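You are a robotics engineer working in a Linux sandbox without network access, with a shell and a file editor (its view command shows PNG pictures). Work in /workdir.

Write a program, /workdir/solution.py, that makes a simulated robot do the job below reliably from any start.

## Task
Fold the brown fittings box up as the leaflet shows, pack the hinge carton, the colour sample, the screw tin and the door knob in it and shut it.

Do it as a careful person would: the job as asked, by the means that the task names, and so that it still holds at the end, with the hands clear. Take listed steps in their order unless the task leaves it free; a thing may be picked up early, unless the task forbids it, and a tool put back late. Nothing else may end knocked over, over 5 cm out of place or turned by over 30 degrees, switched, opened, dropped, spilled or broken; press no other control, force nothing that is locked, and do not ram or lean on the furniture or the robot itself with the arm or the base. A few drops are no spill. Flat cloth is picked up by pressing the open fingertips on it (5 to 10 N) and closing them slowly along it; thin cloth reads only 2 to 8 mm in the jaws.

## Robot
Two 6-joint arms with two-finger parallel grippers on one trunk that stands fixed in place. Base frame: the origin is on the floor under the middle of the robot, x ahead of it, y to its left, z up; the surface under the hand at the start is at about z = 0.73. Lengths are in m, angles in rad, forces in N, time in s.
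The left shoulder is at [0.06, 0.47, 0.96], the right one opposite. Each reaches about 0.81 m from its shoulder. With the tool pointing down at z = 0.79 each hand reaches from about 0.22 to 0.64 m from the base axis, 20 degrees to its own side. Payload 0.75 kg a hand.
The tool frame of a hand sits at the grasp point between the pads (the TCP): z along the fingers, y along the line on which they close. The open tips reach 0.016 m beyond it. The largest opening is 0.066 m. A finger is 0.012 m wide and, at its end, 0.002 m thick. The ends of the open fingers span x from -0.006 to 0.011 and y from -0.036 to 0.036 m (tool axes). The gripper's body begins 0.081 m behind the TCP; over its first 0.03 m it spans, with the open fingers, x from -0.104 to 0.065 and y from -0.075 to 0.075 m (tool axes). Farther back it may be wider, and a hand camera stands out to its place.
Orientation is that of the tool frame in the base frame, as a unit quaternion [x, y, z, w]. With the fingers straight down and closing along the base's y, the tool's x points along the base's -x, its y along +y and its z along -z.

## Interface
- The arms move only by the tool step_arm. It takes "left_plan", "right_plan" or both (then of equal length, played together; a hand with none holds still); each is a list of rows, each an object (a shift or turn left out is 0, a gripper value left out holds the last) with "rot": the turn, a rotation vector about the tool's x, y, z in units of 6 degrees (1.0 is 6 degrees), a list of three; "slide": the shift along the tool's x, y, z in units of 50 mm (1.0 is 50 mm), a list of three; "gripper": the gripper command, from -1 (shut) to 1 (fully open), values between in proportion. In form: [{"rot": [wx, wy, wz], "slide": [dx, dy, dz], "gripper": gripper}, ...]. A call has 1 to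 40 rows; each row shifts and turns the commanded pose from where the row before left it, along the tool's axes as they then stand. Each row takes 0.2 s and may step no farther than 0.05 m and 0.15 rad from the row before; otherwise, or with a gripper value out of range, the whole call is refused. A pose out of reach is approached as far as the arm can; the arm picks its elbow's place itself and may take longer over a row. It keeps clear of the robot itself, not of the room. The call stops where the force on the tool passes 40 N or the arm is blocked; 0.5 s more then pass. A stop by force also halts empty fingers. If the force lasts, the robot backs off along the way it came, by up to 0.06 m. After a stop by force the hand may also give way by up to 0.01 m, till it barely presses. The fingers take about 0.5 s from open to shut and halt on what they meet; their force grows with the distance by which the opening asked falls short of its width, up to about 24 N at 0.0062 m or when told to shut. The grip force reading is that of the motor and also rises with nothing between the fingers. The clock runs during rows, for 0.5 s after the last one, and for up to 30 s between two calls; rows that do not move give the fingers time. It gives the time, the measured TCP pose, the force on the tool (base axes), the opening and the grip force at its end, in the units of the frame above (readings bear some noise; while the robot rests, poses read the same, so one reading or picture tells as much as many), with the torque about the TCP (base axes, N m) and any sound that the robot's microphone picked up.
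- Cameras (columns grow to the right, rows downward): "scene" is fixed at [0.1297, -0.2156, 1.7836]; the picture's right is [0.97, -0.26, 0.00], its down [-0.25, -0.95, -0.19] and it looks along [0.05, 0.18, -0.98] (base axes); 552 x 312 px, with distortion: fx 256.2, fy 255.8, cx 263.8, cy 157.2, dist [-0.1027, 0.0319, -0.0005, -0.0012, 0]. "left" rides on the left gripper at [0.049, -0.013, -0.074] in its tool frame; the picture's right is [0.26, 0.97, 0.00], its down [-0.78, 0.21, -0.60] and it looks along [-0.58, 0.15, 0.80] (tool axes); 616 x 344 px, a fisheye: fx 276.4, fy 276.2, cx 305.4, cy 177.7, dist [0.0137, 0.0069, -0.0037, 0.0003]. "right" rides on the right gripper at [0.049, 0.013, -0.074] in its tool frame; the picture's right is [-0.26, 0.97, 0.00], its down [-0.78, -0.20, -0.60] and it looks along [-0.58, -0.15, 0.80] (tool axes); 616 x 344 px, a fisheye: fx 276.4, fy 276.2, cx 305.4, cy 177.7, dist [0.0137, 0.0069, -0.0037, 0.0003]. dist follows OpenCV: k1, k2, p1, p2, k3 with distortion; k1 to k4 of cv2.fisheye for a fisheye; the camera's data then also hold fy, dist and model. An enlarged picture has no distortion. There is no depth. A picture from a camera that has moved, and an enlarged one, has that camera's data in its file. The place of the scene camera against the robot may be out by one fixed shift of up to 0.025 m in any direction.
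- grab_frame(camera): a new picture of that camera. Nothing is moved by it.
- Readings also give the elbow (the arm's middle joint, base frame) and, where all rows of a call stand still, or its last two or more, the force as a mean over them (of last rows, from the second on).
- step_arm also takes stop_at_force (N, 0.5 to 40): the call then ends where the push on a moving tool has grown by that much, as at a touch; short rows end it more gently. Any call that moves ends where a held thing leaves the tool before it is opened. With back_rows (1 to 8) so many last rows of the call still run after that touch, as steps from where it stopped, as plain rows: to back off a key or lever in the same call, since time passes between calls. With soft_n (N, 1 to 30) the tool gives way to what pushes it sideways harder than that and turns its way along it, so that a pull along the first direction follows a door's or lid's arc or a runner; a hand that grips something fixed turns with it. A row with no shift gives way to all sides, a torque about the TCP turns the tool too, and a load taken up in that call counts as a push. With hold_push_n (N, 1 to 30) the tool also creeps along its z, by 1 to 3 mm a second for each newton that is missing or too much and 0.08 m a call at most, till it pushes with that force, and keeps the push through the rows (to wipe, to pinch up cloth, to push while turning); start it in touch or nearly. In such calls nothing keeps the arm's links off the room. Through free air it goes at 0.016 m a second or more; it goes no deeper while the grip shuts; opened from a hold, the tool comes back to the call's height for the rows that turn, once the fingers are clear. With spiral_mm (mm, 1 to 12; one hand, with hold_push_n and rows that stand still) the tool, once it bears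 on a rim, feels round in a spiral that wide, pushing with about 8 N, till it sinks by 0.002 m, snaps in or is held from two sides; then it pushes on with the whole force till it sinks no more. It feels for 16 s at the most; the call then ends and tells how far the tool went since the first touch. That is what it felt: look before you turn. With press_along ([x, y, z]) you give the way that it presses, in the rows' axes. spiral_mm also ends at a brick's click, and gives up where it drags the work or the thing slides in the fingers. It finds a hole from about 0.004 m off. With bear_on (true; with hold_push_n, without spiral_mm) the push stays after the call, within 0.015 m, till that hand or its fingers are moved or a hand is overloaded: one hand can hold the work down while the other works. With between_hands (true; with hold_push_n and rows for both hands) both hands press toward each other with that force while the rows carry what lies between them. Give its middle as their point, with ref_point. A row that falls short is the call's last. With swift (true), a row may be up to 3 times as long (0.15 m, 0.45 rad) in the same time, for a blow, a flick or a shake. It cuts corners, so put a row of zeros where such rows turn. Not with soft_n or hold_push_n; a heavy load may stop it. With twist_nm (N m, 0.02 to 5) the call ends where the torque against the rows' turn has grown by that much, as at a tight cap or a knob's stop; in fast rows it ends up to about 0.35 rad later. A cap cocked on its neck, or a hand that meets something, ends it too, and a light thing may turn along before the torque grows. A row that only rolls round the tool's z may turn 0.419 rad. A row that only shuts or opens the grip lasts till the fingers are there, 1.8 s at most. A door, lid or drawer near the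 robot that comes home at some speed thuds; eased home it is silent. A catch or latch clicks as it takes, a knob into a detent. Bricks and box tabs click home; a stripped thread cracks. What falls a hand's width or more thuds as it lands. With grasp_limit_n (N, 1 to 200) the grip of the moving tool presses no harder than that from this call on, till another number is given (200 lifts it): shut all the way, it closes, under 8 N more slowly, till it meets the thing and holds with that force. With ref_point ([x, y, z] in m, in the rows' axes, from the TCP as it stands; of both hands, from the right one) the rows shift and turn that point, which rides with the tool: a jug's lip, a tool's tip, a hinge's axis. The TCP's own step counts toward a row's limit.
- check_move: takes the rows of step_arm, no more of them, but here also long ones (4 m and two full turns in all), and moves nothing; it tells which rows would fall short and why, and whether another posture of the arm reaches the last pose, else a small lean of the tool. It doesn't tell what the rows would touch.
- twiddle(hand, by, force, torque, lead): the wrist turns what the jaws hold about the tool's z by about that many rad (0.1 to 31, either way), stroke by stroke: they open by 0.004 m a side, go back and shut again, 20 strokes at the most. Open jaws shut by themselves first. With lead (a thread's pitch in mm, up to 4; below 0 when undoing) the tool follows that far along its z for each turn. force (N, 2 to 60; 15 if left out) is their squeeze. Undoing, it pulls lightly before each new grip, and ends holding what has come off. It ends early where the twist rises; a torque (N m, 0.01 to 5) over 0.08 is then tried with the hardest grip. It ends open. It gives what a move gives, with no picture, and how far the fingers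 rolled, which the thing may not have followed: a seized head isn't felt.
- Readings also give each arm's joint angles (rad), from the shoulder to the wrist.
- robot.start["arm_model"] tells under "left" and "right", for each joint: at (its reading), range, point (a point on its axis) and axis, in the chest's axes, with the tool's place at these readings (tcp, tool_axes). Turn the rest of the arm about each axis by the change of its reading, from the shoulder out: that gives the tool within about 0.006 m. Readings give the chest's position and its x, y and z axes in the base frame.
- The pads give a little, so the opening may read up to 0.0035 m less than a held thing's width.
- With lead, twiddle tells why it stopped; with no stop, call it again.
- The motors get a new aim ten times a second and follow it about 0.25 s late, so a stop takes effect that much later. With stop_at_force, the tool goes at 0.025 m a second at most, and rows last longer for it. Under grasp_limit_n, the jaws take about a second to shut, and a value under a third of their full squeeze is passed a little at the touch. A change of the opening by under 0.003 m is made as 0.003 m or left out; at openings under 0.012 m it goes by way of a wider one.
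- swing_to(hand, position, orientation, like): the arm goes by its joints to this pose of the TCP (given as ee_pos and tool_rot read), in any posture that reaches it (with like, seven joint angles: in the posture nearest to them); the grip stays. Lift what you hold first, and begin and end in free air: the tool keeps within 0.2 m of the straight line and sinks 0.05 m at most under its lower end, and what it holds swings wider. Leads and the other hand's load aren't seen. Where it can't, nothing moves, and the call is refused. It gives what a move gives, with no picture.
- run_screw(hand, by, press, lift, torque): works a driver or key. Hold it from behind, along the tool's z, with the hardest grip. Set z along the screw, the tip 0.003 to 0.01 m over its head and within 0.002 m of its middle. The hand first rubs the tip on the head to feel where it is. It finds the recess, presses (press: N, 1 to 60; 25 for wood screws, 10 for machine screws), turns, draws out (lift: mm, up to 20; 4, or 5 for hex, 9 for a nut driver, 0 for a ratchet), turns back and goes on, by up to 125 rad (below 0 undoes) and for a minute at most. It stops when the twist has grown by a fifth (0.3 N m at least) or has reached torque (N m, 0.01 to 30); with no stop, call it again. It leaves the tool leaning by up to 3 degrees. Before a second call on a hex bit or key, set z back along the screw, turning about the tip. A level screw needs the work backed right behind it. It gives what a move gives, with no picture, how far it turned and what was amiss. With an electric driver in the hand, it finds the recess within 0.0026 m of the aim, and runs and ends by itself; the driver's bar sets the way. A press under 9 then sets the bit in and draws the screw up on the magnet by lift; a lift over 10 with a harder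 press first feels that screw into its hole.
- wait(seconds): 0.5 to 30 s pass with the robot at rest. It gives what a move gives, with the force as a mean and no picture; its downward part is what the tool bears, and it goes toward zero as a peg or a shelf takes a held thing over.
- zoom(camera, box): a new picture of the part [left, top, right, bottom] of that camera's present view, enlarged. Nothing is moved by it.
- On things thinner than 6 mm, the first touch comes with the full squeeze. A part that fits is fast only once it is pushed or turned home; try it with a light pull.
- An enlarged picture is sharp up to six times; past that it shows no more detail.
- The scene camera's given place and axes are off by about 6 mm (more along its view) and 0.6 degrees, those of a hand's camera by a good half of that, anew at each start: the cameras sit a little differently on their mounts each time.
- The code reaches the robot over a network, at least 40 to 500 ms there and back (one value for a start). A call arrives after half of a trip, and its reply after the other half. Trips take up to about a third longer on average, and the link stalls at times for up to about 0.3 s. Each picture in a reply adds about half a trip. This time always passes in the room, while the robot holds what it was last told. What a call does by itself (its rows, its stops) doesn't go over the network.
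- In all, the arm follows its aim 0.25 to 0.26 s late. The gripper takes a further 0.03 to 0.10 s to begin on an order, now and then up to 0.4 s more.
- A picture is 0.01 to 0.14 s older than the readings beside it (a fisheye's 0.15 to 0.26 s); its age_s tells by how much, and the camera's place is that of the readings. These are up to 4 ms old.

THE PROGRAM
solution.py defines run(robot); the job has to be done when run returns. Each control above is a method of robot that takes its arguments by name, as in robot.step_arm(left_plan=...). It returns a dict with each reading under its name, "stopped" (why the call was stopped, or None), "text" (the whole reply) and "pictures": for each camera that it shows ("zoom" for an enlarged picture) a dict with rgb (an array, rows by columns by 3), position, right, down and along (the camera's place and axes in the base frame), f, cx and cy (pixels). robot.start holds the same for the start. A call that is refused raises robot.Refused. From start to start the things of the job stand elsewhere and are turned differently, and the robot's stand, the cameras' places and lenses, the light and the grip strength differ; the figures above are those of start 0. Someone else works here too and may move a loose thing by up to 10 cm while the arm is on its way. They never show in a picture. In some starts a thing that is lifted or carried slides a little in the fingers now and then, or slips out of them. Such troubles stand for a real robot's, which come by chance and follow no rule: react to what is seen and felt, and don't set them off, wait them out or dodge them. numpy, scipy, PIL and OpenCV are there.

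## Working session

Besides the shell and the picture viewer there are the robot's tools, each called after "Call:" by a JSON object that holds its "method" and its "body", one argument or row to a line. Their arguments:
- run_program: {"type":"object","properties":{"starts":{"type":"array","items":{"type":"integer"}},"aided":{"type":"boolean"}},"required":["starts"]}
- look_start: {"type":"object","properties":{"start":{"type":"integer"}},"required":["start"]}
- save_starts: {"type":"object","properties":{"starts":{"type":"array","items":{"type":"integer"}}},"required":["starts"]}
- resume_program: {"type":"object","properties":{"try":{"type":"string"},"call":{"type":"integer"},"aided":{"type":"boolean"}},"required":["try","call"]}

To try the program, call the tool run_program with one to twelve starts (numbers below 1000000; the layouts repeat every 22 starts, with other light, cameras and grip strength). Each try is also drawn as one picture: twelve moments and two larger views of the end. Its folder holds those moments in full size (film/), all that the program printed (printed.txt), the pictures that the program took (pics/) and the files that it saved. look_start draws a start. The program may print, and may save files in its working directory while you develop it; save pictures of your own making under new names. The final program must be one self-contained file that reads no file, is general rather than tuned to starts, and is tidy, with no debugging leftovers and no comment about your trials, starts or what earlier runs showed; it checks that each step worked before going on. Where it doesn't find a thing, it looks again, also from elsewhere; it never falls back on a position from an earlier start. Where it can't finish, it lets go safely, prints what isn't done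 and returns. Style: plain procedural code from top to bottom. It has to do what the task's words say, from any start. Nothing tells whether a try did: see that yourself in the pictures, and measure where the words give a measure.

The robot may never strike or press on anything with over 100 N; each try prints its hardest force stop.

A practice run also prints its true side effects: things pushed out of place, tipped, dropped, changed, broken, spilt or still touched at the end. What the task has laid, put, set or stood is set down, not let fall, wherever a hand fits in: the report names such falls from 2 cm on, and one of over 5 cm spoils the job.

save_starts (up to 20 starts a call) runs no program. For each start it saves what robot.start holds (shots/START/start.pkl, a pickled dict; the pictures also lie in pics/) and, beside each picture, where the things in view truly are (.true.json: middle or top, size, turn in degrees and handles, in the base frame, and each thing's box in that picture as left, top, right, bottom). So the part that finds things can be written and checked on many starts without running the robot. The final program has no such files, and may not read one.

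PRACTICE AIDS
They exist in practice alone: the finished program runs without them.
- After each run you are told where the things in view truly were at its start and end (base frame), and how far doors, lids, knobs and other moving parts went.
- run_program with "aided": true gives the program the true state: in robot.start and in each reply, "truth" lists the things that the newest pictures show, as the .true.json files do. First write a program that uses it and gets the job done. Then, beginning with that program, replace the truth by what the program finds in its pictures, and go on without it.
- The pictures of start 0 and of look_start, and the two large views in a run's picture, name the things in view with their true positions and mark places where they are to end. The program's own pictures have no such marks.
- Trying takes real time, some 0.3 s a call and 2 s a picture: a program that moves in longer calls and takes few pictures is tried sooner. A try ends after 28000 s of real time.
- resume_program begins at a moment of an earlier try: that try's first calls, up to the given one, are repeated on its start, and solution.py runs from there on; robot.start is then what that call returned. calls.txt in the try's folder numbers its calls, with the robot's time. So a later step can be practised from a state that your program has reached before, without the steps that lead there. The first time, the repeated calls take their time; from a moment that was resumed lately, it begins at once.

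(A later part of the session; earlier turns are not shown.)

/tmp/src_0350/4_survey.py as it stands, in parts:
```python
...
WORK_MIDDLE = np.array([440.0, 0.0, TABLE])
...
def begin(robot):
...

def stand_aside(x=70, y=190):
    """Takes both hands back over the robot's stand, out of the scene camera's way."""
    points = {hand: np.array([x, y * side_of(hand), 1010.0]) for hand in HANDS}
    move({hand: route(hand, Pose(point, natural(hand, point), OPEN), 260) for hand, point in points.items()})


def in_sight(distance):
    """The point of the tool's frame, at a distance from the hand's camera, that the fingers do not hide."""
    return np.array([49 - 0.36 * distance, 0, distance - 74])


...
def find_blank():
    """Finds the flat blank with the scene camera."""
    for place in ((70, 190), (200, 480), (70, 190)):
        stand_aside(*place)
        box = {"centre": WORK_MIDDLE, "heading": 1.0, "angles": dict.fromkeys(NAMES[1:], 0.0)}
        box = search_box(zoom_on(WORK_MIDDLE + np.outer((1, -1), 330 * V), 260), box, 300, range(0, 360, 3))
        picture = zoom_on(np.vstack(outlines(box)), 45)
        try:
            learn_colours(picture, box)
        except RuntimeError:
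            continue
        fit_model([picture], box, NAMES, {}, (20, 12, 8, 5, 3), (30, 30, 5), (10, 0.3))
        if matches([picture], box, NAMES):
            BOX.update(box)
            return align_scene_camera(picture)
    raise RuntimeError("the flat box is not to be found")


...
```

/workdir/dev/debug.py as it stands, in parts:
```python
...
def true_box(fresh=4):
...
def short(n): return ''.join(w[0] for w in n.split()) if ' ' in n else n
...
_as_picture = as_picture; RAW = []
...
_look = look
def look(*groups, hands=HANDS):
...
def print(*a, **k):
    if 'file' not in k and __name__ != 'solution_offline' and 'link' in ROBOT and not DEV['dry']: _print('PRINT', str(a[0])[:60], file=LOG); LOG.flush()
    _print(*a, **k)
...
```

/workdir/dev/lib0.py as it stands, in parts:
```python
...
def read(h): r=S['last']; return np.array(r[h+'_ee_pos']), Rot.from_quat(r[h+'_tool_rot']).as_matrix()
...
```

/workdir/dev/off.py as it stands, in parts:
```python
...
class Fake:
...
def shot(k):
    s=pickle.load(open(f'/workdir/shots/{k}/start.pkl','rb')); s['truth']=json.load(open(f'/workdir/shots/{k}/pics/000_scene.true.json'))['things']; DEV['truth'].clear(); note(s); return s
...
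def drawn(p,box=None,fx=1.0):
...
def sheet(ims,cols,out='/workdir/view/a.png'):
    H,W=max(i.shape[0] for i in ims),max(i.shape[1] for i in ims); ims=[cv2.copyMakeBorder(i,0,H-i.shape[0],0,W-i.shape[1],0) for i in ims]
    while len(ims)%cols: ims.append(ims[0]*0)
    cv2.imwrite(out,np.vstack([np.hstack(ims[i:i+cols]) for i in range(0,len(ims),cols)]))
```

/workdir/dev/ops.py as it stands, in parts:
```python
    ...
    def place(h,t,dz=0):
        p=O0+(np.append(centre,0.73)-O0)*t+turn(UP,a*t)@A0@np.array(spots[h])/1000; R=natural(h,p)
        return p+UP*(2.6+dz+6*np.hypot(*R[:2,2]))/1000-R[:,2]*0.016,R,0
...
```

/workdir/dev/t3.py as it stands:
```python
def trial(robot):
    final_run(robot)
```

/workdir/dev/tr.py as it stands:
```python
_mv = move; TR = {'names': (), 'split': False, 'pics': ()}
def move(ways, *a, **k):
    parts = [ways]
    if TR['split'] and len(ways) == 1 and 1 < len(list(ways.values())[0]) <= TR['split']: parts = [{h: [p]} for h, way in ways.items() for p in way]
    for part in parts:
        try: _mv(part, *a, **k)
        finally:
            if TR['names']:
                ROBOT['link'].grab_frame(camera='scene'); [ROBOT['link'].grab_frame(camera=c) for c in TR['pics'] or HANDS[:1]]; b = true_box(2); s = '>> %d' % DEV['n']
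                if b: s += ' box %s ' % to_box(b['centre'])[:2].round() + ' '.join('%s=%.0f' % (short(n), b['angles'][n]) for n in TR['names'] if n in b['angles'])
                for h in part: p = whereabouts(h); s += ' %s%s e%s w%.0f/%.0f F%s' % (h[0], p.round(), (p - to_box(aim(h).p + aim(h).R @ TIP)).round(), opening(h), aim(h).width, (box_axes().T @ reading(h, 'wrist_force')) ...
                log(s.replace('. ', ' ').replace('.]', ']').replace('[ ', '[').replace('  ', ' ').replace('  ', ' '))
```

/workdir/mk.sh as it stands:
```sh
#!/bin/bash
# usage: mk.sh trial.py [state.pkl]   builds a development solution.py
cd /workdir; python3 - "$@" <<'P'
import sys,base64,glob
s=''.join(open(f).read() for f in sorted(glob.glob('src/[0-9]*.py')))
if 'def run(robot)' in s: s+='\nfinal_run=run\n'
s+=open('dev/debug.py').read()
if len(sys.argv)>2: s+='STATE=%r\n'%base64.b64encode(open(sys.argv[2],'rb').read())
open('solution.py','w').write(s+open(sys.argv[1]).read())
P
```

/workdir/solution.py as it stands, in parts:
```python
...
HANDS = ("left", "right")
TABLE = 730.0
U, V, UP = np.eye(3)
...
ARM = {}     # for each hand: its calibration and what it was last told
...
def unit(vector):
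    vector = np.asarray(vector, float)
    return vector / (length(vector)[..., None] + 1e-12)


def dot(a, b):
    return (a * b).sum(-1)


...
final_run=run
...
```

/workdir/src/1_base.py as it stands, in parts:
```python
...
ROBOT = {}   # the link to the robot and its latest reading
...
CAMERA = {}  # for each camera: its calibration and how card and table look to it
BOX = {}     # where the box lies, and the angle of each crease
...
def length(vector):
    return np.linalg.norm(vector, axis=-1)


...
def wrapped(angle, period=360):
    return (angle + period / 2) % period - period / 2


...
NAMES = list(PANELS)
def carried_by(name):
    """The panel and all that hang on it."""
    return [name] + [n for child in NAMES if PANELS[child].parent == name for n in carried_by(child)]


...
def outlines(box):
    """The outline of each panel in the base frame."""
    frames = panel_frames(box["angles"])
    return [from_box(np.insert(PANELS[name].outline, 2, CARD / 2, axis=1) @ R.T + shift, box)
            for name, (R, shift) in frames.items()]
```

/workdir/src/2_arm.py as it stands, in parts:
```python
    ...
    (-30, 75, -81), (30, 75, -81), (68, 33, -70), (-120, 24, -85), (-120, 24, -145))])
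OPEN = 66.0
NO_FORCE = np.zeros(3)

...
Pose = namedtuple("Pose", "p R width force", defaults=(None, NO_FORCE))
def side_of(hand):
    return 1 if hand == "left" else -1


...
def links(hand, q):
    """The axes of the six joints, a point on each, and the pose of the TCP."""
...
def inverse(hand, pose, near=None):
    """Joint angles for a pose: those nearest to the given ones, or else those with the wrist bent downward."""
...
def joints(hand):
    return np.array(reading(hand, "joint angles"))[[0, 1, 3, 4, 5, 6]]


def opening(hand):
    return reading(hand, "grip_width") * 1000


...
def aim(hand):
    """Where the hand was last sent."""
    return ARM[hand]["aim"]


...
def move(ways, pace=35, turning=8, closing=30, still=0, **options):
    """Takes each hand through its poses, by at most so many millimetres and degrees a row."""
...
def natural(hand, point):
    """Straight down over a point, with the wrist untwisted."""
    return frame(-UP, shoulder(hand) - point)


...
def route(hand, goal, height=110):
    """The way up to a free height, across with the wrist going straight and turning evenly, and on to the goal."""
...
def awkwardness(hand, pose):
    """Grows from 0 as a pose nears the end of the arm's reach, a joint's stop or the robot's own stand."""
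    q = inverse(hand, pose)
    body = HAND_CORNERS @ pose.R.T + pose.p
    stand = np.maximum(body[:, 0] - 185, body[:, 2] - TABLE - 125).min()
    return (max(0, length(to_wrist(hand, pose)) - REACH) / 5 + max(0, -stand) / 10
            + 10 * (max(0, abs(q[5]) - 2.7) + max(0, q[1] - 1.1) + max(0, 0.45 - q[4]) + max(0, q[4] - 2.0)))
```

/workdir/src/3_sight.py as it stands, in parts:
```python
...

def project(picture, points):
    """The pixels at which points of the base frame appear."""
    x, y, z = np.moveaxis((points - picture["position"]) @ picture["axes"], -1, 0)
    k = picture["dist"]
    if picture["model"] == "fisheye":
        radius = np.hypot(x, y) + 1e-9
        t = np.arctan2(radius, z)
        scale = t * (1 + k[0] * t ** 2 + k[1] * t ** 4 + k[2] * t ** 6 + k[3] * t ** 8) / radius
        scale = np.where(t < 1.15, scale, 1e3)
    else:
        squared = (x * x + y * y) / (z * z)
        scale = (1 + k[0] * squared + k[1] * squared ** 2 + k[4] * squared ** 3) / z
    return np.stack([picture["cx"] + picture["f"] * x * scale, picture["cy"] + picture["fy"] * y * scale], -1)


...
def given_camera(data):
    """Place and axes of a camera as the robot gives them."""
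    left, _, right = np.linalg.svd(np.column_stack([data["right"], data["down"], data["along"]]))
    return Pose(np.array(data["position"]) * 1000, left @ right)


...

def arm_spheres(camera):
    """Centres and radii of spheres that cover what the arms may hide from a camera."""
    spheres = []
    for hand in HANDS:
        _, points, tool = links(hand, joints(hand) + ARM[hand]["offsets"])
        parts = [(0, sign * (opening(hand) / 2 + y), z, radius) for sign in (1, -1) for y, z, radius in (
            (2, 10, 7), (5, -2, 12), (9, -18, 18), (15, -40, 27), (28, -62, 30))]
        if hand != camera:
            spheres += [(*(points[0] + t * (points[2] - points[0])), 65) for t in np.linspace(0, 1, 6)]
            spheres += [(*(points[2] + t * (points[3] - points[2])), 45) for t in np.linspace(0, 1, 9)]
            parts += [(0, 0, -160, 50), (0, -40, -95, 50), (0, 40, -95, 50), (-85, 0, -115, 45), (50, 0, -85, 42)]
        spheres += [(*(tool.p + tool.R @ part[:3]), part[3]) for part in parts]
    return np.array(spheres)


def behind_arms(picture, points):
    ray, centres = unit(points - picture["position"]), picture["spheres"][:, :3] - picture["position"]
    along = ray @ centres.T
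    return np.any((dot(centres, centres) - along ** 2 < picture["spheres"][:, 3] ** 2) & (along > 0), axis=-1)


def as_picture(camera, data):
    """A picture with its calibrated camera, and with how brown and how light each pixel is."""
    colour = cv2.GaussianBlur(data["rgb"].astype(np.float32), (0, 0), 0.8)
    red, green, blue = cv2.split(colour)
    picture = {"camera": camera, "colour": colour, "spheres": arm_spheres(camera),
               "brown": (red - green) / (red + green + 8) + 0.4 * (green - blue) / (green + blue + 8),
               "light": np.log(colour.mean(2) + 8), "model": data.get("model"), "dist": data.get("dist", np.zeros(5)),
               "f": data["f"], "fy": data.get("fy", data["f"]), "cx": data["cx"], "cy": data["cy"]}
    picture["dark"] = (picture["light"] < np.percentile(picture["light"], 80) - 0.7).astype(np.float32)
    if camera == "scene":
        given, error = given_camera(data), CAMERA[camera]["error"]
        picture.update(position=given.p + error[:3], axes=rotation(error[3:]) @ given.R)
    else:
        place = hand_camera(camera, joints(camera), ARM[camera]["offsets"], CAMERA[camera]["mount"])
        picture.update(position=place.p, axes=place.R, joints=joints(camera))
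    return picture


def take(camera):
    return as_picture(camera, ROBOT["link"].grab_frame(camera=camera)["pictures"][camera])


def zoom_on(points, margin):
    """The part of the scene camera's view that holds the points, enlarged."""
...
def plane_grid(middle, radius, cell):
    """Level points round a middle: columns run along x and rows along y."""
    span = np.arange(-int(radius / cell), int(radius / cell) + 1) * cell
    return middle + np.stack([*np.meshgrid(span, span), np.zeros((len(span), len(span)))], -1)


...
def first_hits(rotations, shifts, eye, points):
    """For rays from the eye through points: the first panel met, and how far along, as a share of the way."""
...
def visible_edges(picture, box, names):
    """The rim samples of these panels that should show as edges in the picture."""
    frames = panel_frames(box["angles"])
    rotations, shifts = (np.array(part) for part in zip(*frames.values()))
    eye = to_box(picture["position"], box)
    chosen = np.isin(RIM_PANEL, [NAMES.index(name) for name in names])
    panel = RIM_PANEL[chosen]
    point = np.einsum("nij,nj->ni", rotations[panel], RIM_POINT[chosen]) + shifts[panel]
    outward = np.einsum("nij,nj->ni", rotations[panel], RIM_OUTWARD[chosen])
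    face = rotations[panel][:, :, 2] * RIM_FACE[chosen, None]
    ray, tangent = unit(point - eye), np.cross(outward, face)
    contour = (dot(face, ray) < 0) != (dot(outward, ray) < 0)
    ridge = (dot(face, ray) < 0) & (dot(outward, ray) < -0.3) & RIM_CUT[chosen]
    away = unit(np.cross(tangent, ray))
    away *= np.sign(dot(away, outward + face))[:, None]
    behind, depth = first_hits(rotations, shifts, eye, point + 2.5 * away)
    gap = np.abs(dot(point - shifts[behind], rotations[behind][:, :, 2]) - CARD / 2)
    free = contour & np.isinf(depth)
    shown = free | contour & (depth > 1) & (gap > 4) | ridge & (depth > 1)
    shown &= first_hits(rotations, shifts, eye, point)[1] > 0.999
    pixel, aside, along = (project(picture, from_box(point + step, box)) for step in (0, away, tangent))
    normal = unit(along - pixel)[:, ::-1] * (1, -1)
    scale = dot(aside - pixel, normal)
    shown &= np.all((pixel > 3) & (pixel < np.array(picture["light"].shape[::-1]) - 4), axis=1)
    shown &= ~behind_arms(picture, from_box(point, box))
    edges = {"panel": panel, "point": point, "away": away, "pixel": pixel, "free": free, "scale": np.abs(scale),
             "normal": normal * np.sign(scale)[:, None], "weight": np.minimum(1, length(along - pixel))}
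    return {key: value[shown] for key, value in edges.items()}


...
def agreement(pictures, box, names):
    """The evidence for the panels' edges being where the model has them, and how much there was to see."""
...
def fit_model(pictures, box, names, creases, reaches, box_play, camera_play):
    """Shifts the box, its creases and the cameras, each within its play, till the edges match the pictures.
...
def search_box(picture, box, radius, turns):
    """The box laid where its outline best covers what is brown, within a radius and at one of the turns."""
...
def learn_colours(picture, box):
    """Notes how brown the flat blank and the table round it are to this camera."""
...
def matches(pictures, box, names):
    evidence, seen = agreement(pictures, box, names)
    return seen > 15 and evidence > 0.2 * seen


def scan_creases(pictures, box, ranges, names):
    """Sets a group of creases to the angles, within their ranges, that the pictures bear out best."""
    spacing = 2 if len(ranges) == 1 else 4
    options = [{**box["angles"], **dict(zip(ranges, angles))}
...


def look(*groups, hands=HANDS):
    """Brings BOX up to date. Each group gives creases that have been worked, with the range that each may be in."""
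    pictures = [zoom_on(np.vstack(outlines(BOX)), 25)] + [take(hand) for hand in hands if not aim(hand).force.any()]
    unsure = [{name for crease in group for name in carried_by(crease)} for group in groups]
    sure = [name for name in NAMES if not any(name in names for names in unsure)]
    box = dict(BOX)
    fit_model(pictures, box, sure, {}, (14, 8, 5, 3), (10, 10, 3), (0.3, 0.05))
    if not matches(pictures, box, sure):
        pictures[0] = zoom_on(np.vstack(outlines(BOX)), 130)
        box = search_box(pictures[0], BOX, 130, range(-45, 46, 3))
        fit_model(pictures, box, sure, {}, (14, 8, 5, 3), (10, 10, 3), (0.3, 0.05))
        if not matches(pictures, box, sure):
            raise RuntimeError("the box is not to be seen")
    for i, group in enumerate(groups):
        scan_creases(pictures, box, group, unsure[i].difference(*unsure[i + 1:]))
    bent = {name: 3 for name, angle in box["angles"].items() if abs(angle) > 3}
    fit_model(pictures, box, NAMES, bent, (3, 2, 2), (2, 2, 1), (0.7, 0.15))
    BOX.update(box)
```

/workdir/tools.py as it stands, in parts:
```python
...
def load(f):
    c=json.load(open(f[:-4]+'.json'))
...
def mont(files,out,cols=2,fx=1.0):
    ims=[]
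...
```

Call:
{"method": "save_starts", "body": {
  "starts": [65,66,67,68,69,70,71,72,73,74,75,76,77,78,79,80,81,82,83,84]
}}

```text
shots/65: start.pkl, pics/000_scene.true.json, pics/000_right.true.json, pics/000_left.true.json
shots/66: start.pkl, pics/000_scene.true.json, pics/000_right.true.json, pics/000_left.true.json
shots/67: start.pkl, pics/000_scene.true.json, pics/000_right.true.json, pics/000_left.true.json
shots/68: start.pkl, pics/000_scene.true.json, pics/000_right.true.json, pics/000_left.true.json
shots/69: start.pkl, pics/000_scene.true.json, pics/000_right.true.json, pics/000_left.true.json
shots/70: start.pkl, pics/000_scene.true.json, pics/000_right.true.json, pics/000_left.true.json
shots/71: start.pkl, pics/000_scene.true.json, pics/000_right.true.json, pics/000_left.true.json
shots/72: start.pkl, pics/000_scene.true.json, pics/000_right.true.json, pics/000_left.true.json
shots/73: start.pkl, pics/000_scene.true.json, pics/000_right.true.json, pics/000_left.true.json
shots/74: start.pkl, pics/000_scene.true.json, pics/000_right.true.json, pics/000_left.true.json
shots/75: start.pkl, pics/000_scene.true.json, pics/000_right.true.json, pics/000_left.true.json
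shots/76: start.pkl, pics/000_scene.true.json, pics/000_right.true.json, pics/000_left.true.json
shots/77: start.pkl, pics/000_scene.true.json, pics/000_right.true.json, pics/000_left.true.json
shots/78: start.pkl, pics/000_scene.true.json, pics/000_right.true.json, pics/000_left.true.json
shots/79: start.pkl, pics/000_scene.true.json, pics/000_right.true.json, pics/000_left.true.json
shots/80: start.pkl, pics/000_scene.true.json, pics/000_right.true.json, pics/000_left.true.json
shots/81: start.pkl, pics/000_scene.true.json, pics/000_right.true.json, pics/000_left.true.json
shots/82: start.pkl, pics/000_scene.true.json, pics/000_right.true.json, pics/000_left.true.json
shots/83: start.pkl, pics/000_scene.true.json, pics/000_right.true.json, pics/000_left.true.json
shots/84: start.pkl, pics/000_scene.true.json, pics/000_right.true.json, pics/000_left.true.json
```

```bash
cd /workdir && python3 - <<'P'
import json,glob,numpy as np,cv2,pickle
ob=[]
for k in sorted(int(x.split('/')[1]) for x in glob.glob('shots/*')):
    j=json.load(open(f'shots/{k}/pics/000_scene.json')); p=np.array(j['position'])
    d=p-[0.39,0,0.73]; tilt=np.degrees(np.arctan2(np.hypot(*d[:2]),d[2]))
    if tilt>21: ob.append(k); print(k,k%22,np.round(p,2),'tilt %.0f dist %.2f f %d'%(tilt,np.linalg.norm(d),j['f']), j.get('model'))
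print(len(ob))
from tools import *
mont([f'shots/{k}/pics/000_scene.png' for k in ob],'view/a.png',4,0.55)
s=pickle.load(open('shots/33/start.pkl','rb')); print(s['text'][:1500] if 'text' in s else s.keys())
print({k:pickle.load(open(f'shots/{k}/start.pkl','rb'))['chest position'] for k in range(24,28)} if 'chest position' in s else s.keys())
P
```

```text
11 11 [-0.3  -1.69  2.28] tilt 50 dist 2.39 f 402 radial
14 14 [ 0.08 -0.59  1.6 ] tilt 37 dist 1.10 f 326 radial
24 2 [0.15 0.74 1.47] tilt 46 dist 1.07 f 360 radial
29 7 [0.1  0.85 1.73] tilt 42 dist 1.34 f 402 radial
30 8 [ 0.17 -0.35  1.75] tilt 22 dist 1.10 f 333 radial
33 11 [-0.16  0.4   1.58] tilt 39 dist 1.09 f 328 radial
44 0 [-0.05 -0.01  1.76] tilt 23 dist 1.12 f 382 radial
45 1 [-0.2   1.23  1.72] tilt 54 dist 1.68 f 402 radial
52 8 [-0.06 -0.33  2.06] tilt 23 dist 1.45 f 402 radial
61 17 [-0.2   1.26  1.79] tilt 53 dist 1.75 f 402 radial
62 18 [-0.1  -1.08  1.68] tilt 51 dist 1.52 f 402 radial
75 9 [ 0.17 -0.84  1.84] tilt 38 dist 1.41 f 376 radial
12
time_s: 0.0
left_ee_pos: [0.3483, 0.0511, 0.9807]
left_tool_rot: [0.002, 1.0, 0.007, -0.004]
left_wrist_force: [0.3, 0.4, 0.1]
left_torque: [0.01, -0.02, -0.03]
left_grip_width: 0.066
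left_grasp_force: 0.1
left_joint angles: [0.969, 0.569, 0.0, 1.002, 0.0, 1.588, 0.963]
left_elbow: [0.1799, 0.2949, 1.1811]
right_ee_pos: [0.381, -0.2601, 0.9639]
right_tool_rot: [-0.002, 1.0, -0.004, -0.005]
right_wrist_force: [0.9, 0.5, -0.4]
right_torque: [-0.01, -0.01, -0.02]
right_grip_width: 0.066
right_grasp_force: 0.1
right_joint angles: [0.579, 0.134, 0.0, 1.726, -0.002, 1.295, 0.576]
right_elbow: [0.1431, -0.416, 1.2491]
chest position: [0.0001, 0.0, 0.96]
chest axes: [[1.0, 0.0, 0.0], [0.0, 1.0, 0.0], [0.0, 0.0, 1.0]]
{24: [-0.0001, -0.0001, 0.9601], 25: [-0.0, -0.0001, 0.96], 26: [0.0002, 0.0, 0.9599], 27: [0.0001, 0.0001, 0.9601]}
```

View /workdir/view/a.png

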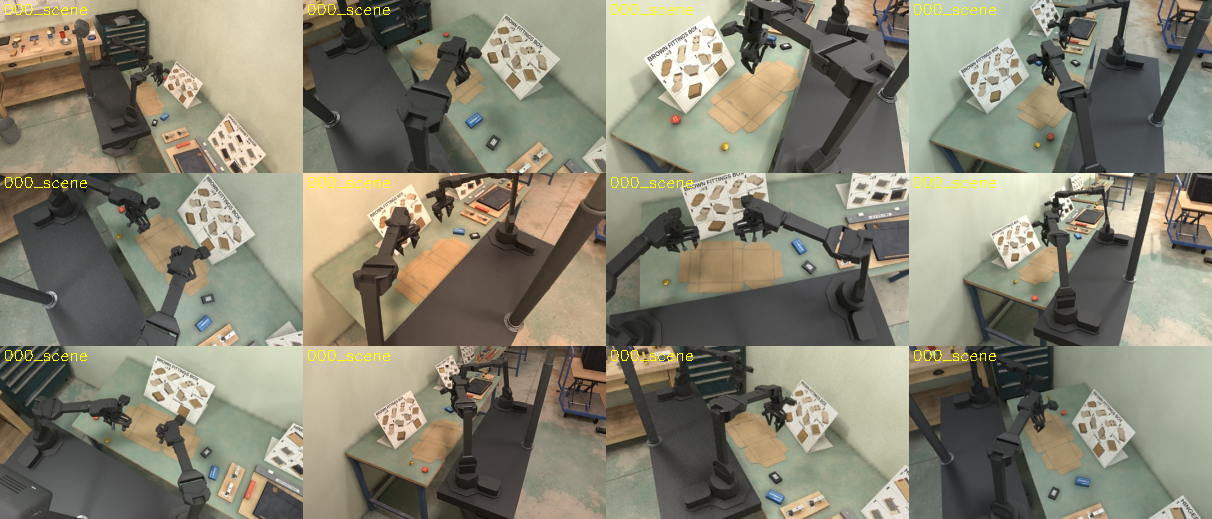

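```bash
cd /workdir && cat runs/067_start33/pics/006_zoom.json | head -c 700; echo; cat > /tmp/a1.py <<'P'
import sys; sys.path.insert(0,'/workdir/dev'); from off import *
DEV['dry']=True
s=shot(33); begin(Fake(s)); t=true_box(); print(t['centre'],t['heading'])
m.stand_aside(200,480)
def pic(n):
    j=json.load(open(f'/workdir/runs/067_start33/pics/{n}_zoom.json')); j['rgb']=cv2.imread(f'/workdir/runs/067_start33/pics/{n}_zoom.png')[:,:,::-1].copy(); return m._as_picture('scene',j)
box = {"centre": WORK_MIDDLE, "heading": 1.0, "angles": dict.fromkeys(NAMES[1:], 0.0)}
box=search_box(pic('006'),box,300,range(0,360,3)); print(box['centre'],box['heading'])
p=pic('007'); learn_colours(p,box); print(CAMERA['scene'])
a=drawn(p,box,1.0)
fit_model([p], box, NAMES, {}, (20, 12, 8, 5, 3), (30, 30, 5), (10, 0.3)); print(box['centre'],box['heading'],agreement([p],box,NAMES))
sheet([a,drawn(p,box,1.0)],2)
P
python3 /tmp/a1.py
```

```text
{"position": [-0.1649, 0.4043, 1.582], "right": [-0.794, -0.608, 0.0], "down": [-0.464, 0.606, -0.6461], "along": [0.3928, -0.513, -0.7633], "f": 373.0, "cx": 321.6, "cy": 124.5, "age_s": 0.025}
[319. -29. 730.] 89.0
[304. -24. 730.] 91.0
{'error': array([0., 0., 0., 0., 0., 0.]), 'card': np.float32(0.23262663), 'table': np.float32(0.09421627)}
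[309. -27. 730.] 89.39126821973477 (np.float64(1.1303257389783732), np.float64(132.64994462042512))
```

View /workdir/view/a.png

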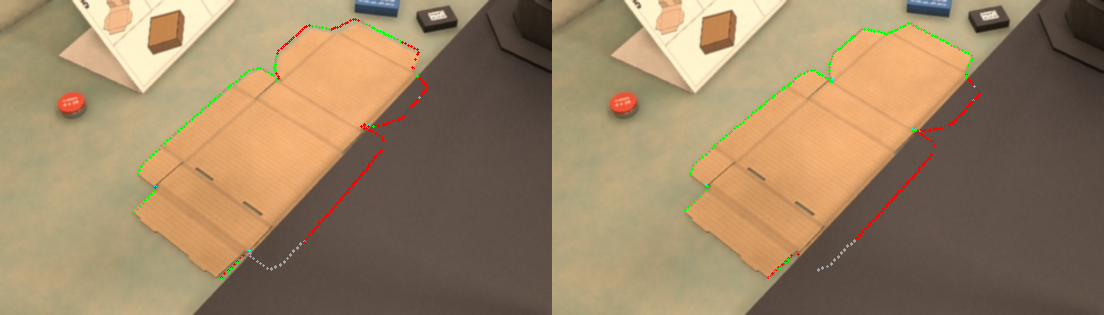

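```bash
cd /workdir && cat > /tmp/a2.py <<'P'
import sys; sys.path.insert(0,'/workdir/dev'); from off import *
ims=[]
for k in (33,44,24,14,29,62):
    s=shot(k); begin(Fake(s)); p=m._as_picture('scene',s['pictures']['scene']); im=drawn(p,None,1.0)
    for (x,z),c in (((160,830),(0,0,255)),((180,830),(0,255,0)),((160,880),(255,0,0))):
        P=project(p,np.array([(x,y,z) for y in range(-600,601,20)],float))
        for a in P: cv2.circle(im,tuple(np.int32(a)),0,c,-1)
    for sp in p['spheres']:
        c=project(p,sp[:3]); r=p['f']*sp[3]/length(sp[:3]-p['position']); cv2.circle(im,tuple(np.int32(c)),int(r),(255,255,0),1) if sp[3]>40 else 0
    ims.append(im)
sheet(ims,2)
P
python3 /tmp/a2.py
```

```text
(no output)
```

View /workdir/view/a.png

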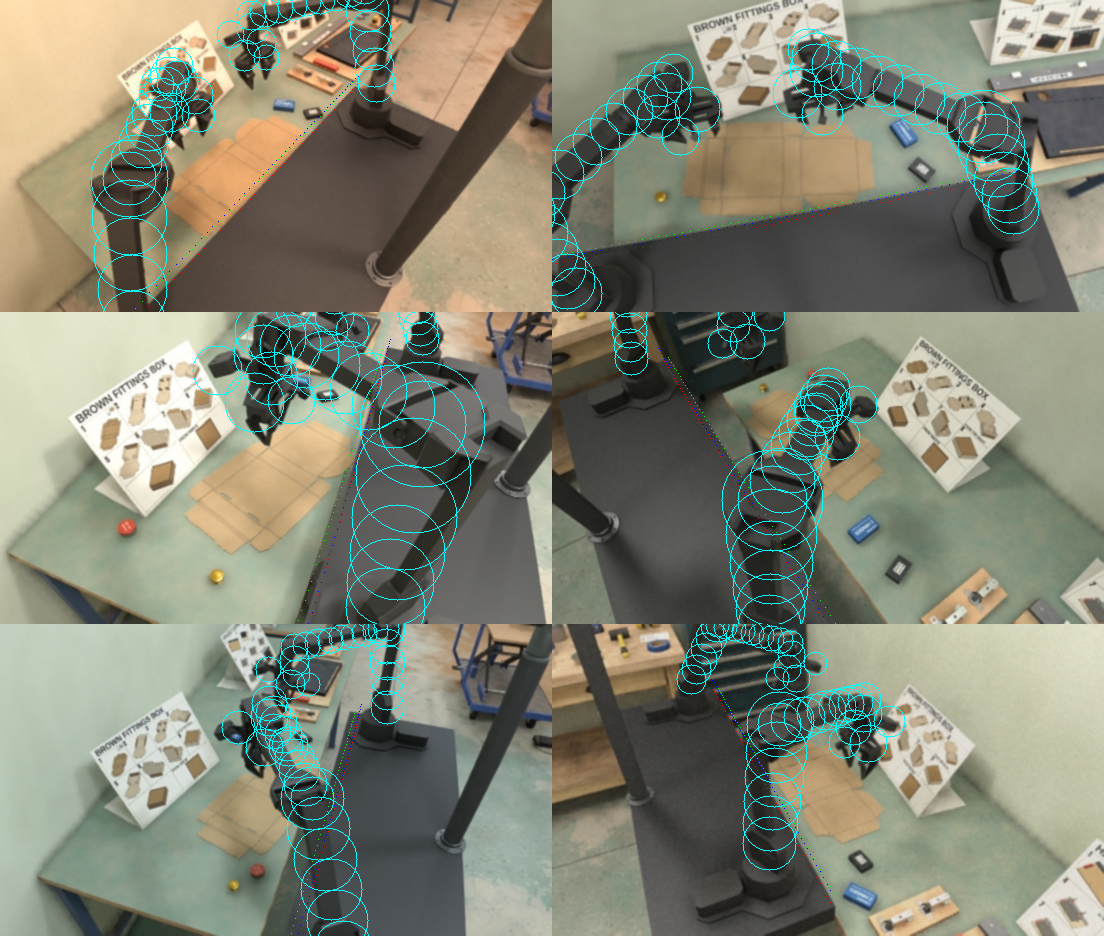

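```bash
cd /workdir && cp -r src /tmp/src_0830 && cp solution.py /tmp/old_solution.py && python3 - <<'P'
import re
s=open('src/3_sight.py').read()
old=s[s.index('def arm_spheres'):s.index('def as_picture')]
new='''def arm_spheres(hand, q, width, fingers_only=False):
    """Centres and radii of spheres that cover an arm."""
    _, (start, _, elbow, wrist, _, _), tool = links(hand, q)
    parts = [(0, sign * (width / 2 + y), z, radius) for sign in (1, -1) for y, z, radius in (
        (2, 10, 7), (5, -2, 12), (9, -18, 18), (15, -40, 27), (28, -62, 30))]
    spheres = []
    if not fingers_only:
        spheres += [(*centre, 65) for centre in (start - 70 * UP, *np.linspace(start, elbow, 6))]
        spheres += [(*centre, 45) for centre in np.linspace(elbow, wrist, 9)]
        parts += [(0, 0, -160, 50), (0, -40, -95, 50), (0, 40, -95, 50), (-85, 0, -115, 45), (50, 0, -85, 42)]
    return np.array(spheres + [(*(tool.p + tool.R @ part[:3]), part[3]) for part in parts])


def behind_robot(picture, points):
    """Which of the points the arms or their stand hide from the camera."""
    eye = picture["position"]
    ray, centres = unit(points - eye), picture["spheres"][:, :3] - eye
    along = ray @ centres.T
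    arms = np.any((dot(centres, centres) - along ** 2 < picture["spheres"][:, 3] ** 2) & (along > 0), axis=-1)
    return arms | (eye[0] < STAND[0]) & (np.cross(STAND - eye, ray)[..., 1] > 0)


'''
s=s.replace(old,new).replace('behind_arms','behind_robot')
s=s.replace('''    picture = {"camera": camera, "colour": colour, "spheres": arm_spheres(camera),
''','''    spheres = [arm_spheres(hand, joints(hand) + ARM[hand]["offsets"], opening(hand), hand == camera) for hand in HANDS]
    picture = {"camera": camera, "colour": colour, "spheres": np.vstack(spheres),
''')
s=s.replace('''    shown &= first_hits(rotations, shifts, eye, point)[1] > 0.999
''','''    shown &= (1 - first_hits(rotations, shifts, eye, point)[1]) * length(point - eye) < TOL
''')
s=s.replace('def project(','TOL = 3\n\n\ndef project(')
open('src/3_sight.py','w').write(s)
for f in ('src/4_survey.py',):
    s=open(f).read().replace('behind_arms','behind_robot'); open(f,'w').write(s)
s=open('src/2_arm.py').read()
s=s.replace('OPEN = 66.0\n',"STAND = np.array([185.0, 0.0, 830.0])  # the upper front edge of the robot's stand\nOPEN = 66.0\n")
s=s.replace('stand = np.maximum(body[:, 0] - 185, body[:, 2] - TABLE - 125).min()','stand = np.maximum(body[:, 0] - STAND[0], body[:, 2] - STAND[2] - 25).min()')
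open('src/2_arm.py','w').write(s)
P
./mk.sh dev/t3.py; cat > /tmp/a3.py <<'P'
import sys; sys.path.insert(0,'/workdir/dev'); from off import *
C=[(70,190),(200,480),(-60,260),(330,600),(230,640),(-20,660),(200,200)]
grid=np.array([(x,y,730.) for x in range(200,621,20) for y in range(-500,451,20)])
w=np.exp(-((grid[:,0]-400)/200)**2/2-(grid[:,1]/300)**2/2); w/=w.sum()
print(C)
for k in (0,1,5,11,14,24,29,30,33,44,45,52,61,62,75):
    s=shot(k); eye=np.array(s['pictures']['scene']['position'])*1000; out=[]
    for h in HANDS:
        r=[]
        for x,y in C:
            p=np.array([x,y*side_of(h),1010.]); q=inverse(h,Pose(p,natural(h,p)))
            r.append(round(100*w@behind_robot({'position':eye,'spheres':arm_spheres(h,q,66)},grid)))
        out.append(r)
    print(k,eye.round(),*out)
for x,y in C: p=np.array([x,y,1010.]); print(inverse('left',Pose(p,natural('left',p))).round(2).tolist())
P
python3 /tmp/a3.py
```

```text
[(70, 190), (200, 480), (-60, 260), (330, 600), (230, 640), (-20, 660), (200, 200)]
0 [ 130. -216. 1784.] [0, 0, 0, 0, 0, 0, 5] [0, 0, 0, 0, 0, 0, 15]
1 [ 184.  -39. 1823.] [0, 0, 0, 0, 0, 0, 7] [0, 0, 0, 0, 0, 0, 9]
5 [ 238. -278. 1758.] [0, 0, 0, 0, 0, 0, 2] [0, 0, 0, 0, 0, 0, 9]
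11 [ -298. -1686.  2283.] [3, 3, 3, 3, 3, 3, 3] [19, 40, 22, 51, 46, 22, 28]
14 [  83. -588. 1604.] [0, 0, 0, 0, 0, 0, 0] [1, 13, 2, 8, 2, 6, 32]
24 [ 149.  735. 1469.] [0, 45, 0, 56, 18, 0, 18] [0, 0, 0, 0, 0, 0, 0]
29 [ 101.  852. 1726.] [0, 22, 1, 26, 9, 2, 21] [0, 0, 0, 0, 0, 0, 0]
30 [ 165. -348. 1750.] [0, 0, 0, 0, 0, 0, 2] [0, 1, 0, 0, 0, 0, 14]
33 [-165.  404. 1582.] [63, 9, 16, 9, 13, 23, 50] [8, 7, 7, 7, 7, 7, 8]
44 [ -50.   -8. 1755.] [6, 3, 3, 3, 3, 3, 20] [6, 3, 3, 3, 3, 3, 21]
45 [-197. 1226. 1722.] [36, 66, 48, 58, 74, 34, 39] [7, 7, 7, 7, 7, 7, 7]
52 [ -63. -332. 2062.] [4, 3, 3, 3, 3, 3, 10] [4, 5, 3, 3, 3, 5, 24]
61 [-199. 1265. 1791.] [33, 63, 44, 62, 72, 32, 37] [7, 7, 7, 7, 7, 7, 7]
62 [  -97. -1079.  1685.] [3, 3, 3, 3, 3, 3, 3] [25, 64, 39, 64, 70, 25, 33]
75 [ 168. -841. 1837.] [0, 0, 0, 0, 0, 0, 0] [0, 11, 0, 13, 3, 0, 15]
[1.54, -0.24, 2.0, -0.0, 1.38, 0.0]
[-0.07, -0.74, 2.35, -0.0, 1.53, 0.0]
[2.09, -0.37, 2.11, -0.0, 1.4, -0.0]
[-0.45, -0.18, 1.94, -0.0, 1.38, -0.0]
[-0.79, -0.38, 2.12, -0.0, 1.4, 0.0]
[-1.97, -0.5, 2.21, -0.0, 1.43, 0.0]
[1.09, -0.17, 1.92, -0.0, 1.38, -0.0]
```

```bash
cd /workdir && python3 - <<'P'
s=open('src/4_survey.py').read()
old=s[s.index('def stand_aside'):s.index('def in_sight')]
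new='''def stand_aside(choice=0):
    """Takes both hands back to where they hide least from the scene camera, or to the next best place."""
    eye = given_camera(ROBOT["link"].start["pictures"]["scene"]).p

    def hiding(hand, pose):
        view = {"position": eye, "spheres": arm_spheres(hand, inverse(hand, pose), OPEN)}
        return round(behind_robot(view, plane_grid(WORK_MIDDLE, 260, 20)).mean(), 1)

    ways = {}
    for hand in HANDS:
        points = np.array([(70.0, 190, 1010), (200, 480, 1010)]) * (1, side_of(hand), 1)
        poses = sorted((Pose(point, natural(hand, point), OPEN) for point in points), key=lambda pose: hiding(hand, pose))
        ways[hand] = route(hand, poses[choice], 260)
    move(ways)


'''
s=s.replace(old,new).replace('''    for place in ((70, 190), (200, 480), (70, 190)):
        stand_aside(*place)''','''    for choice in (0, 1, 0):
        stand_aside(choice)''')
open('src/4_survey.py','w').write(s)
P
./mk.sh dev/t3.py; ls /tmp/*.py; sed -n 1,60p dev/an7.py
```

```text
/tmp/a1.py
/tmp/a2.py
/tmp/a3.py
/tmp/d2.py
/tmp/d3.py
/tmp/dry.py
/tmp/f.py
/tmp/old_solution.py
/tmp/r.py
import sys; sys.path.insert(0,'/workdir')
import os; os.chdir('/tmp')
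from solution import *
S['F']='left'; h='right'
Q0=np.array([0.8,0.5,1.5,0,1.2,0])
def ikp(p,R):
    q=ik(h,p,R,Q0)
    if q[4]<0: q=q.copy(); q[3]+=np.pi; q[4]*=-1; q[5]+=np.pi
    return (q+np.pi)%(2*np.pi)-np.pi
def margins(ws):
    q=ikp(*ws[0][:2]); m4=9; ml=9; pl=9; rr=0
    for p,R,w in ws:
        q=ik(h,p,R,q); m4=min(m4,abs(q[4])); ml=min(ml,(q-LIM[:,0]).min(),(LIM[:,1]-q).min()); rr=max(rr,np.linalg.norm(chain(h,q)[1][3]-shoulder(h)))
        pts=p+hand_points(w)@R.T; pl=min(pl,np.maximum(pts[:,0]-0.16,pts[:,2]-0.83).min(),pts[:,2].min()-0.73)
    return round(m4,2),round(ml,2),round(pl*1000),round(rr,2)
for c,yaw in (((0.39,0.03),180),((0.39,0.03),195),((0.39,0.03),210),((0.37,0.08),195),((0.37,0.08),210),((0.40,0.0),180),((0.42,0.04),190)):
    set_box(c,yaw); print(c,yaw,S['A'][:,1])
    for a in (34,):
        es=slope(a); en=slope(a+90)
        for s in (1,-1):
            out=[]
            for cone in (10,20,30,45):
                C=lid_point(a,0,124)+s*87*EU
                def P(x,flip):
                    o=s*EU*cos(x)+en*sin(x); z=-(es*cos(cone)+o*sin(cone)); return at(C+32*o,ori(z,o*flip),w=0)
                out.append(max(((margins([P(x,f) for x in range(0,156,8)]),f) for f in (1,-1)),key=lambda m:m[0][1]))
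            print('  ',s,[tuple(map(float,o[0]))+(o[1],) for o in out])
```

```bash
cd /workdir && cat > dev/reg.py <<'P'
"""regression of look() over recorded looks: reg.py 'glob' 'python to run first'"""
import sys; sys.path.insert(0,'/workdir/dev'); from off import *
exec(sys.argv[2] if len(sys.argv)>2 else '')
E=[];A=[]
for f in sorted(glob.glob('/workdir/runs/%s/rec_*_look.pkl'%sys.argv[1])):
    r=load(f); t=r['truth']; tag=f.split('/')[-2]+'/'+f.split('_')[-2]
    if not t: continue
    cams=[c for c,_,_ in r['pics']]
    if cams.count('scene')==1: ROBOT['link'].queue.append(r['pics'][0])
    try: m._look(*r['groups'],hands=[c for c in cams if c!='scene'])
    except RuntimeError as e: print(tag,'FAIL',e); continue
    E.append([*(BOX['centre']-t['centre'])[:2],wrapped(BOX['heading']-t['heading'])])
    bad={short(n):(round(BOX['angles'][n]),round(t['angles'][n])) for g in r['groups'] for n in g if n in t['angles'] and (A.append(BOX['angles'][n]-t['angles'][n]) or abs(A[-1])>6)}
    if bad or abs(E[-1][2])>1.5 or max(np.abs(E[-1][:2]))>9: print(tag,bad,np.round(E[-1],1))
print(len(E),'std',np.std(E,0).round(2).tolist(),'angles',len(A),'median abs %.2f'%np.median(np.abs(A)),'rms %.2f'%np.sqrt(np.mean(np.square(A))))
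P
(python3 dev/reg.py '067*' 'm.TOL=1' > /tmp/o1 &  python3 dev/reg.py '067*' 'm.TOL=3' > /tmp/o2; wait); cat /tmp/o1; echo; cat /tmp/o2
```

```text
067_start22/063 {'flap': (69, 61)} [ 4.8 -2.1 -0.5]
067_start22/091 FAIL the box is not to be seen
067_start22/092 FAIL the box is not to be seen
067_start28/061 {'flap': (68, 61)} [-0.3 -2.4 -0.6]
067_start28/082 FAIL the box is not to be seen
067_start28/083 FAIL the box is not to be seen
143 std [1.77, 0.96, 0.26] angles 92 median abs 0.74 rms 1.87

067_start22/047 {'wt': (39, 32)} [ 3.9 -2.9 -0.4]
067_start22/091 FAIL the box is not to be seen
067_start22/092 FAIL the box is not to be seen
067_start28/047 {'wt': (39, 33)} [ 1.  -2.5 -0.5]
067_start28/082 FAIL the box is not to be seen
067_start28/083 FAIL the box is not to be seen
143 std [1.77, 1.01, 0.26] angles 92 median abs 0.87 rms 1.82
```

```bash
cd /workdir && python3 - <<'P'
s=open('src/3_sight.py').read()
s=s.replace('TOL = 3\n\n\n','').replace('< TOL','< 3')
old=s[s.index('def look('):]
new='''def fitted(pictures, box, names):
    box = dict(box)
    fit_model(pictures, box, names, {}, (14, 8, 5, 3), (10, 10, 3), (0.3, 0.05))
    return box


def find_again(pictures, ranges, names):
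    """The box as it is found when it has moved, whatever the angles of its creases are within their ranges."""
    boxes = []
    for share in np.linspace(0, 1, 7 if ranges else 1):
        angles = {name: low + share * (high - low) for name, (low, high) in ranges.items()}
        box = search_box(pictures[0], {**BOX, "angles": {**BOX["angles"], **angles}}, 130, range(-44, 45, 4))
        boxes.append(fitted([dict(picture) for picture in pictures], box, names))
    return fitted(pictures, max(boxes, key=lambda box: agreement(pictures, box, names)[0]), names)


def look(*groups, hands=HANDS):
    """Brings BOX up to date. Each group gives creases that have been worked, with the range that each may be in."""
    pictures = [zoom_on(np.vstack(outlines(BOX)), 25)] + [take(hand) for hand in hands if not aim(hand).force.any()]
    unsure = [{name for crease in group for name in carried_by(crease)} for group in groups]
    sure = [name for name in NAMES if not any(name in names for names in unsure)]
    box = fitted(pictures, BOX, sure)
    if not matches(pictures, box, sure):
        pictures[0] = zoom_on(np.vstack(outlines(BOX)), 130)
        box = find_again(pictures, groups[0] if groups else {}, sure)
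    for i, group in enumerate(groups):
        scan_creases(pictures, box, group, unsure[i].difference(*unsure[i + 1:]))
    bent = {name: 3 for name, angle in box["angles"].items() if abs(angle) > 3}
    fit_model(pictures, box, NAMES, bent, (3, 2, 2), (2, 2, 1), (0.7, 0.15))
    if not matches(pictures, box, NAMES):
        raise RuntimeError("the box is not to be seen")
    BOX.update(box)

'''
s=s.replace(old,new)
open('src/3_sight.py','w').write(s)
P
./mk.sh dev/t3.py; cat > /tmp/a4.py <<'P'
import sys; sys.path.insert(0,'/workdir/dev'); from off import *
ims=[]
for f in sys.argv[1:]:
    f=glob.glob('/workdir/runs/%s/rec_%s_look.pkl'%tuple(f.split('/')))[0]
    r=load(f); t=r['truth']; cams=[c for c,_,_ in r['pics']]
    if cams.count('scene')==1: ROBOT['link'].queue.append(r['pics'][0])
    keep={}; _m=m.matches
    def mm(p,b,n): keep.update(p=p,b=b); e=agreement(p,b,n); print('  match',len(n),np.round(e),[np.round(agreement([q],b,n)).tolist() for q in p]); return _m(p,b,n)
    m.matches=mm; t0=time.time()
    try: m._look(*r['groups'],hands=[c for c in cams if c!='scene'])
    except RuntimeError as e: print('FAIL',e)
    m.matches=_m; b=keep['b']
    print(f[-30:],'%.1fs'%(time.time()-t0),(b['centre']-t['centre']).round(),round(b['heading']-t['heading'],1),{n:(round(b['angles'][n]),t['angles'].get(n)) for g in r['groups'] for n in g})
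    ims+=[drawn(p,b,0.7) for p in keep['p']]+[np.zeros((9,9,3),np.uint8)]*(3-len(keep['p']))
sheet(ims,3)
P
python3 /tmp/a4.py 067_start22/091 067_start22/092 067_start28/082 067_start28/083
```

```text
  match 10 [ -7. 305.] [[20.0, 176.0], [-18.0, 112.0], [-9.0, 17.0]]
  match 15 [258. 494.] [[140.0, 272.0], [64.0, 137.0], [54.0, 85.0]]
s/067_start22/rec_091_look.pkl 5.9s [ 4. -3.  0.] 359.2 {'back wall': (40, None), 'lid': (15, 17.8)}
  match 10 [ 18. 175.] [[18.0, 175.0]]
  match 15 [130. 268.] [[130.0, 268.0]]
s/067_start22/rec_092_look.pkl 3.1s [ 3. -3.  0.] 359.3 {'back wall': (39, None), 'lid': (16, 17.8)}
  match 10 [-21. 333.] [[5.0, 198.0], [-8.0, 15.0], [-18.0, 121.0]]
  match 15 [196. 446.] [[140.0, 281.0], [19.0, 31.0], [37.0, 134.0]]
s/067_start28/rec_082_look.pkl 5.9s [ 1. -2.  0.] -0.4 {'back wall': (42, None), 'lid': (18, 19.1)}
  match 10 [  0. 191.] [[0.0, 191.0]]
  match 15 [133. 272.] [[133.0, 272.0]]
s/067_start28/rec_083_look.pkl 3.1s [ 0. -3.  0.] -0.4 {'back wall': (43, 41.2), 'lid': (16, 19.1)}
```

View /workdir/view/a.png

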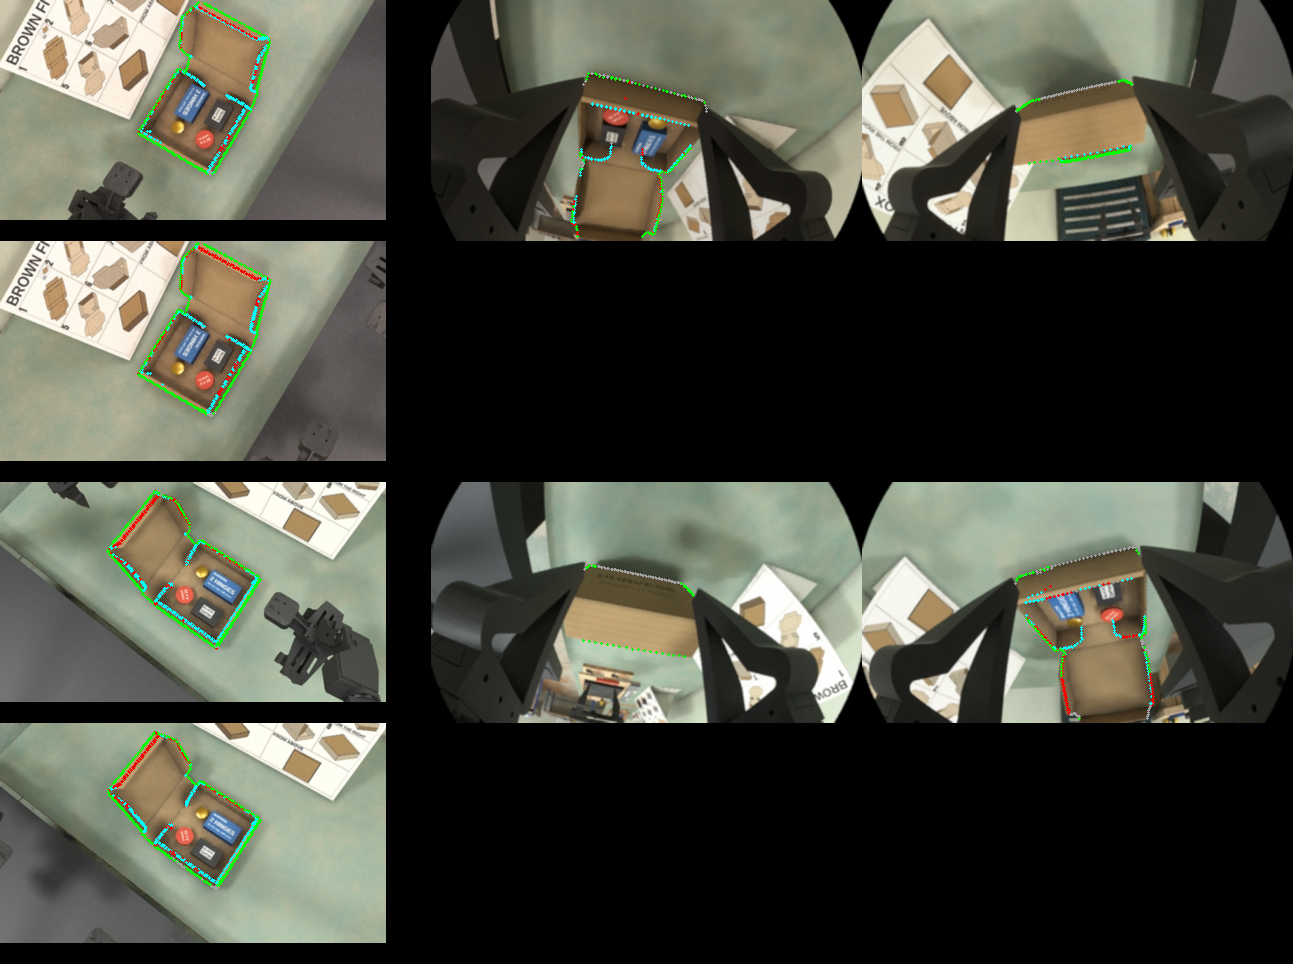

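```bash
cd /workdir && python3 dev/reg.py '067*' | tail; cat dev/tr.py | head -12 > dev/t6.py; tail -2 dev/t6.py | cut -c1-80; cat >> dev/t6.py <<'P'
def with_trace(name, names, split):
    f = globals()[name]
    def g(*a):
        TR.update(names=names, split=split, pics=HANDS)
        try: f(*a)
        finally: TR.update(names=(), split=0)
    globals()[name] = g
with_trace('roll_front_over', ('front wall', 'wall top', 'inner wall'), 3)
with_trace('shut_lid', ('back wall', 'lid', 'flap', 'far wing', 'near wing'), 0)
def trial(robot):
    final_run(robot)
P
sed -i 's/^def trial(robot):\n    restore.*//' dev/t6.py; grep -n "def trial" -A2 dev/t6.py | cut -c1-100; ./mk.sh dev/t6.py && python3 -c "import ast;ast.parse(open('solution.py').read())"
```

```text
067_start22/047 {'wt': (39, 32)} [ 3.9 -2.9 -0.4]
067_start28/047 {'wt': (39, 33)} [ 1.  -2.5 -0.5]
147 std [1.77, 1.0, 0.26] angles 97 median abs 0.92 rms 1.85
                for h in part: p = whereabouts(h); s += ' %s%s e%s w%.0f/%.0f F%
                log(s.replace('. ', ' ').replace('.]', ']').replace('[ ', '[').r
22:def trial(robot):
23-    final_run(robot)
```

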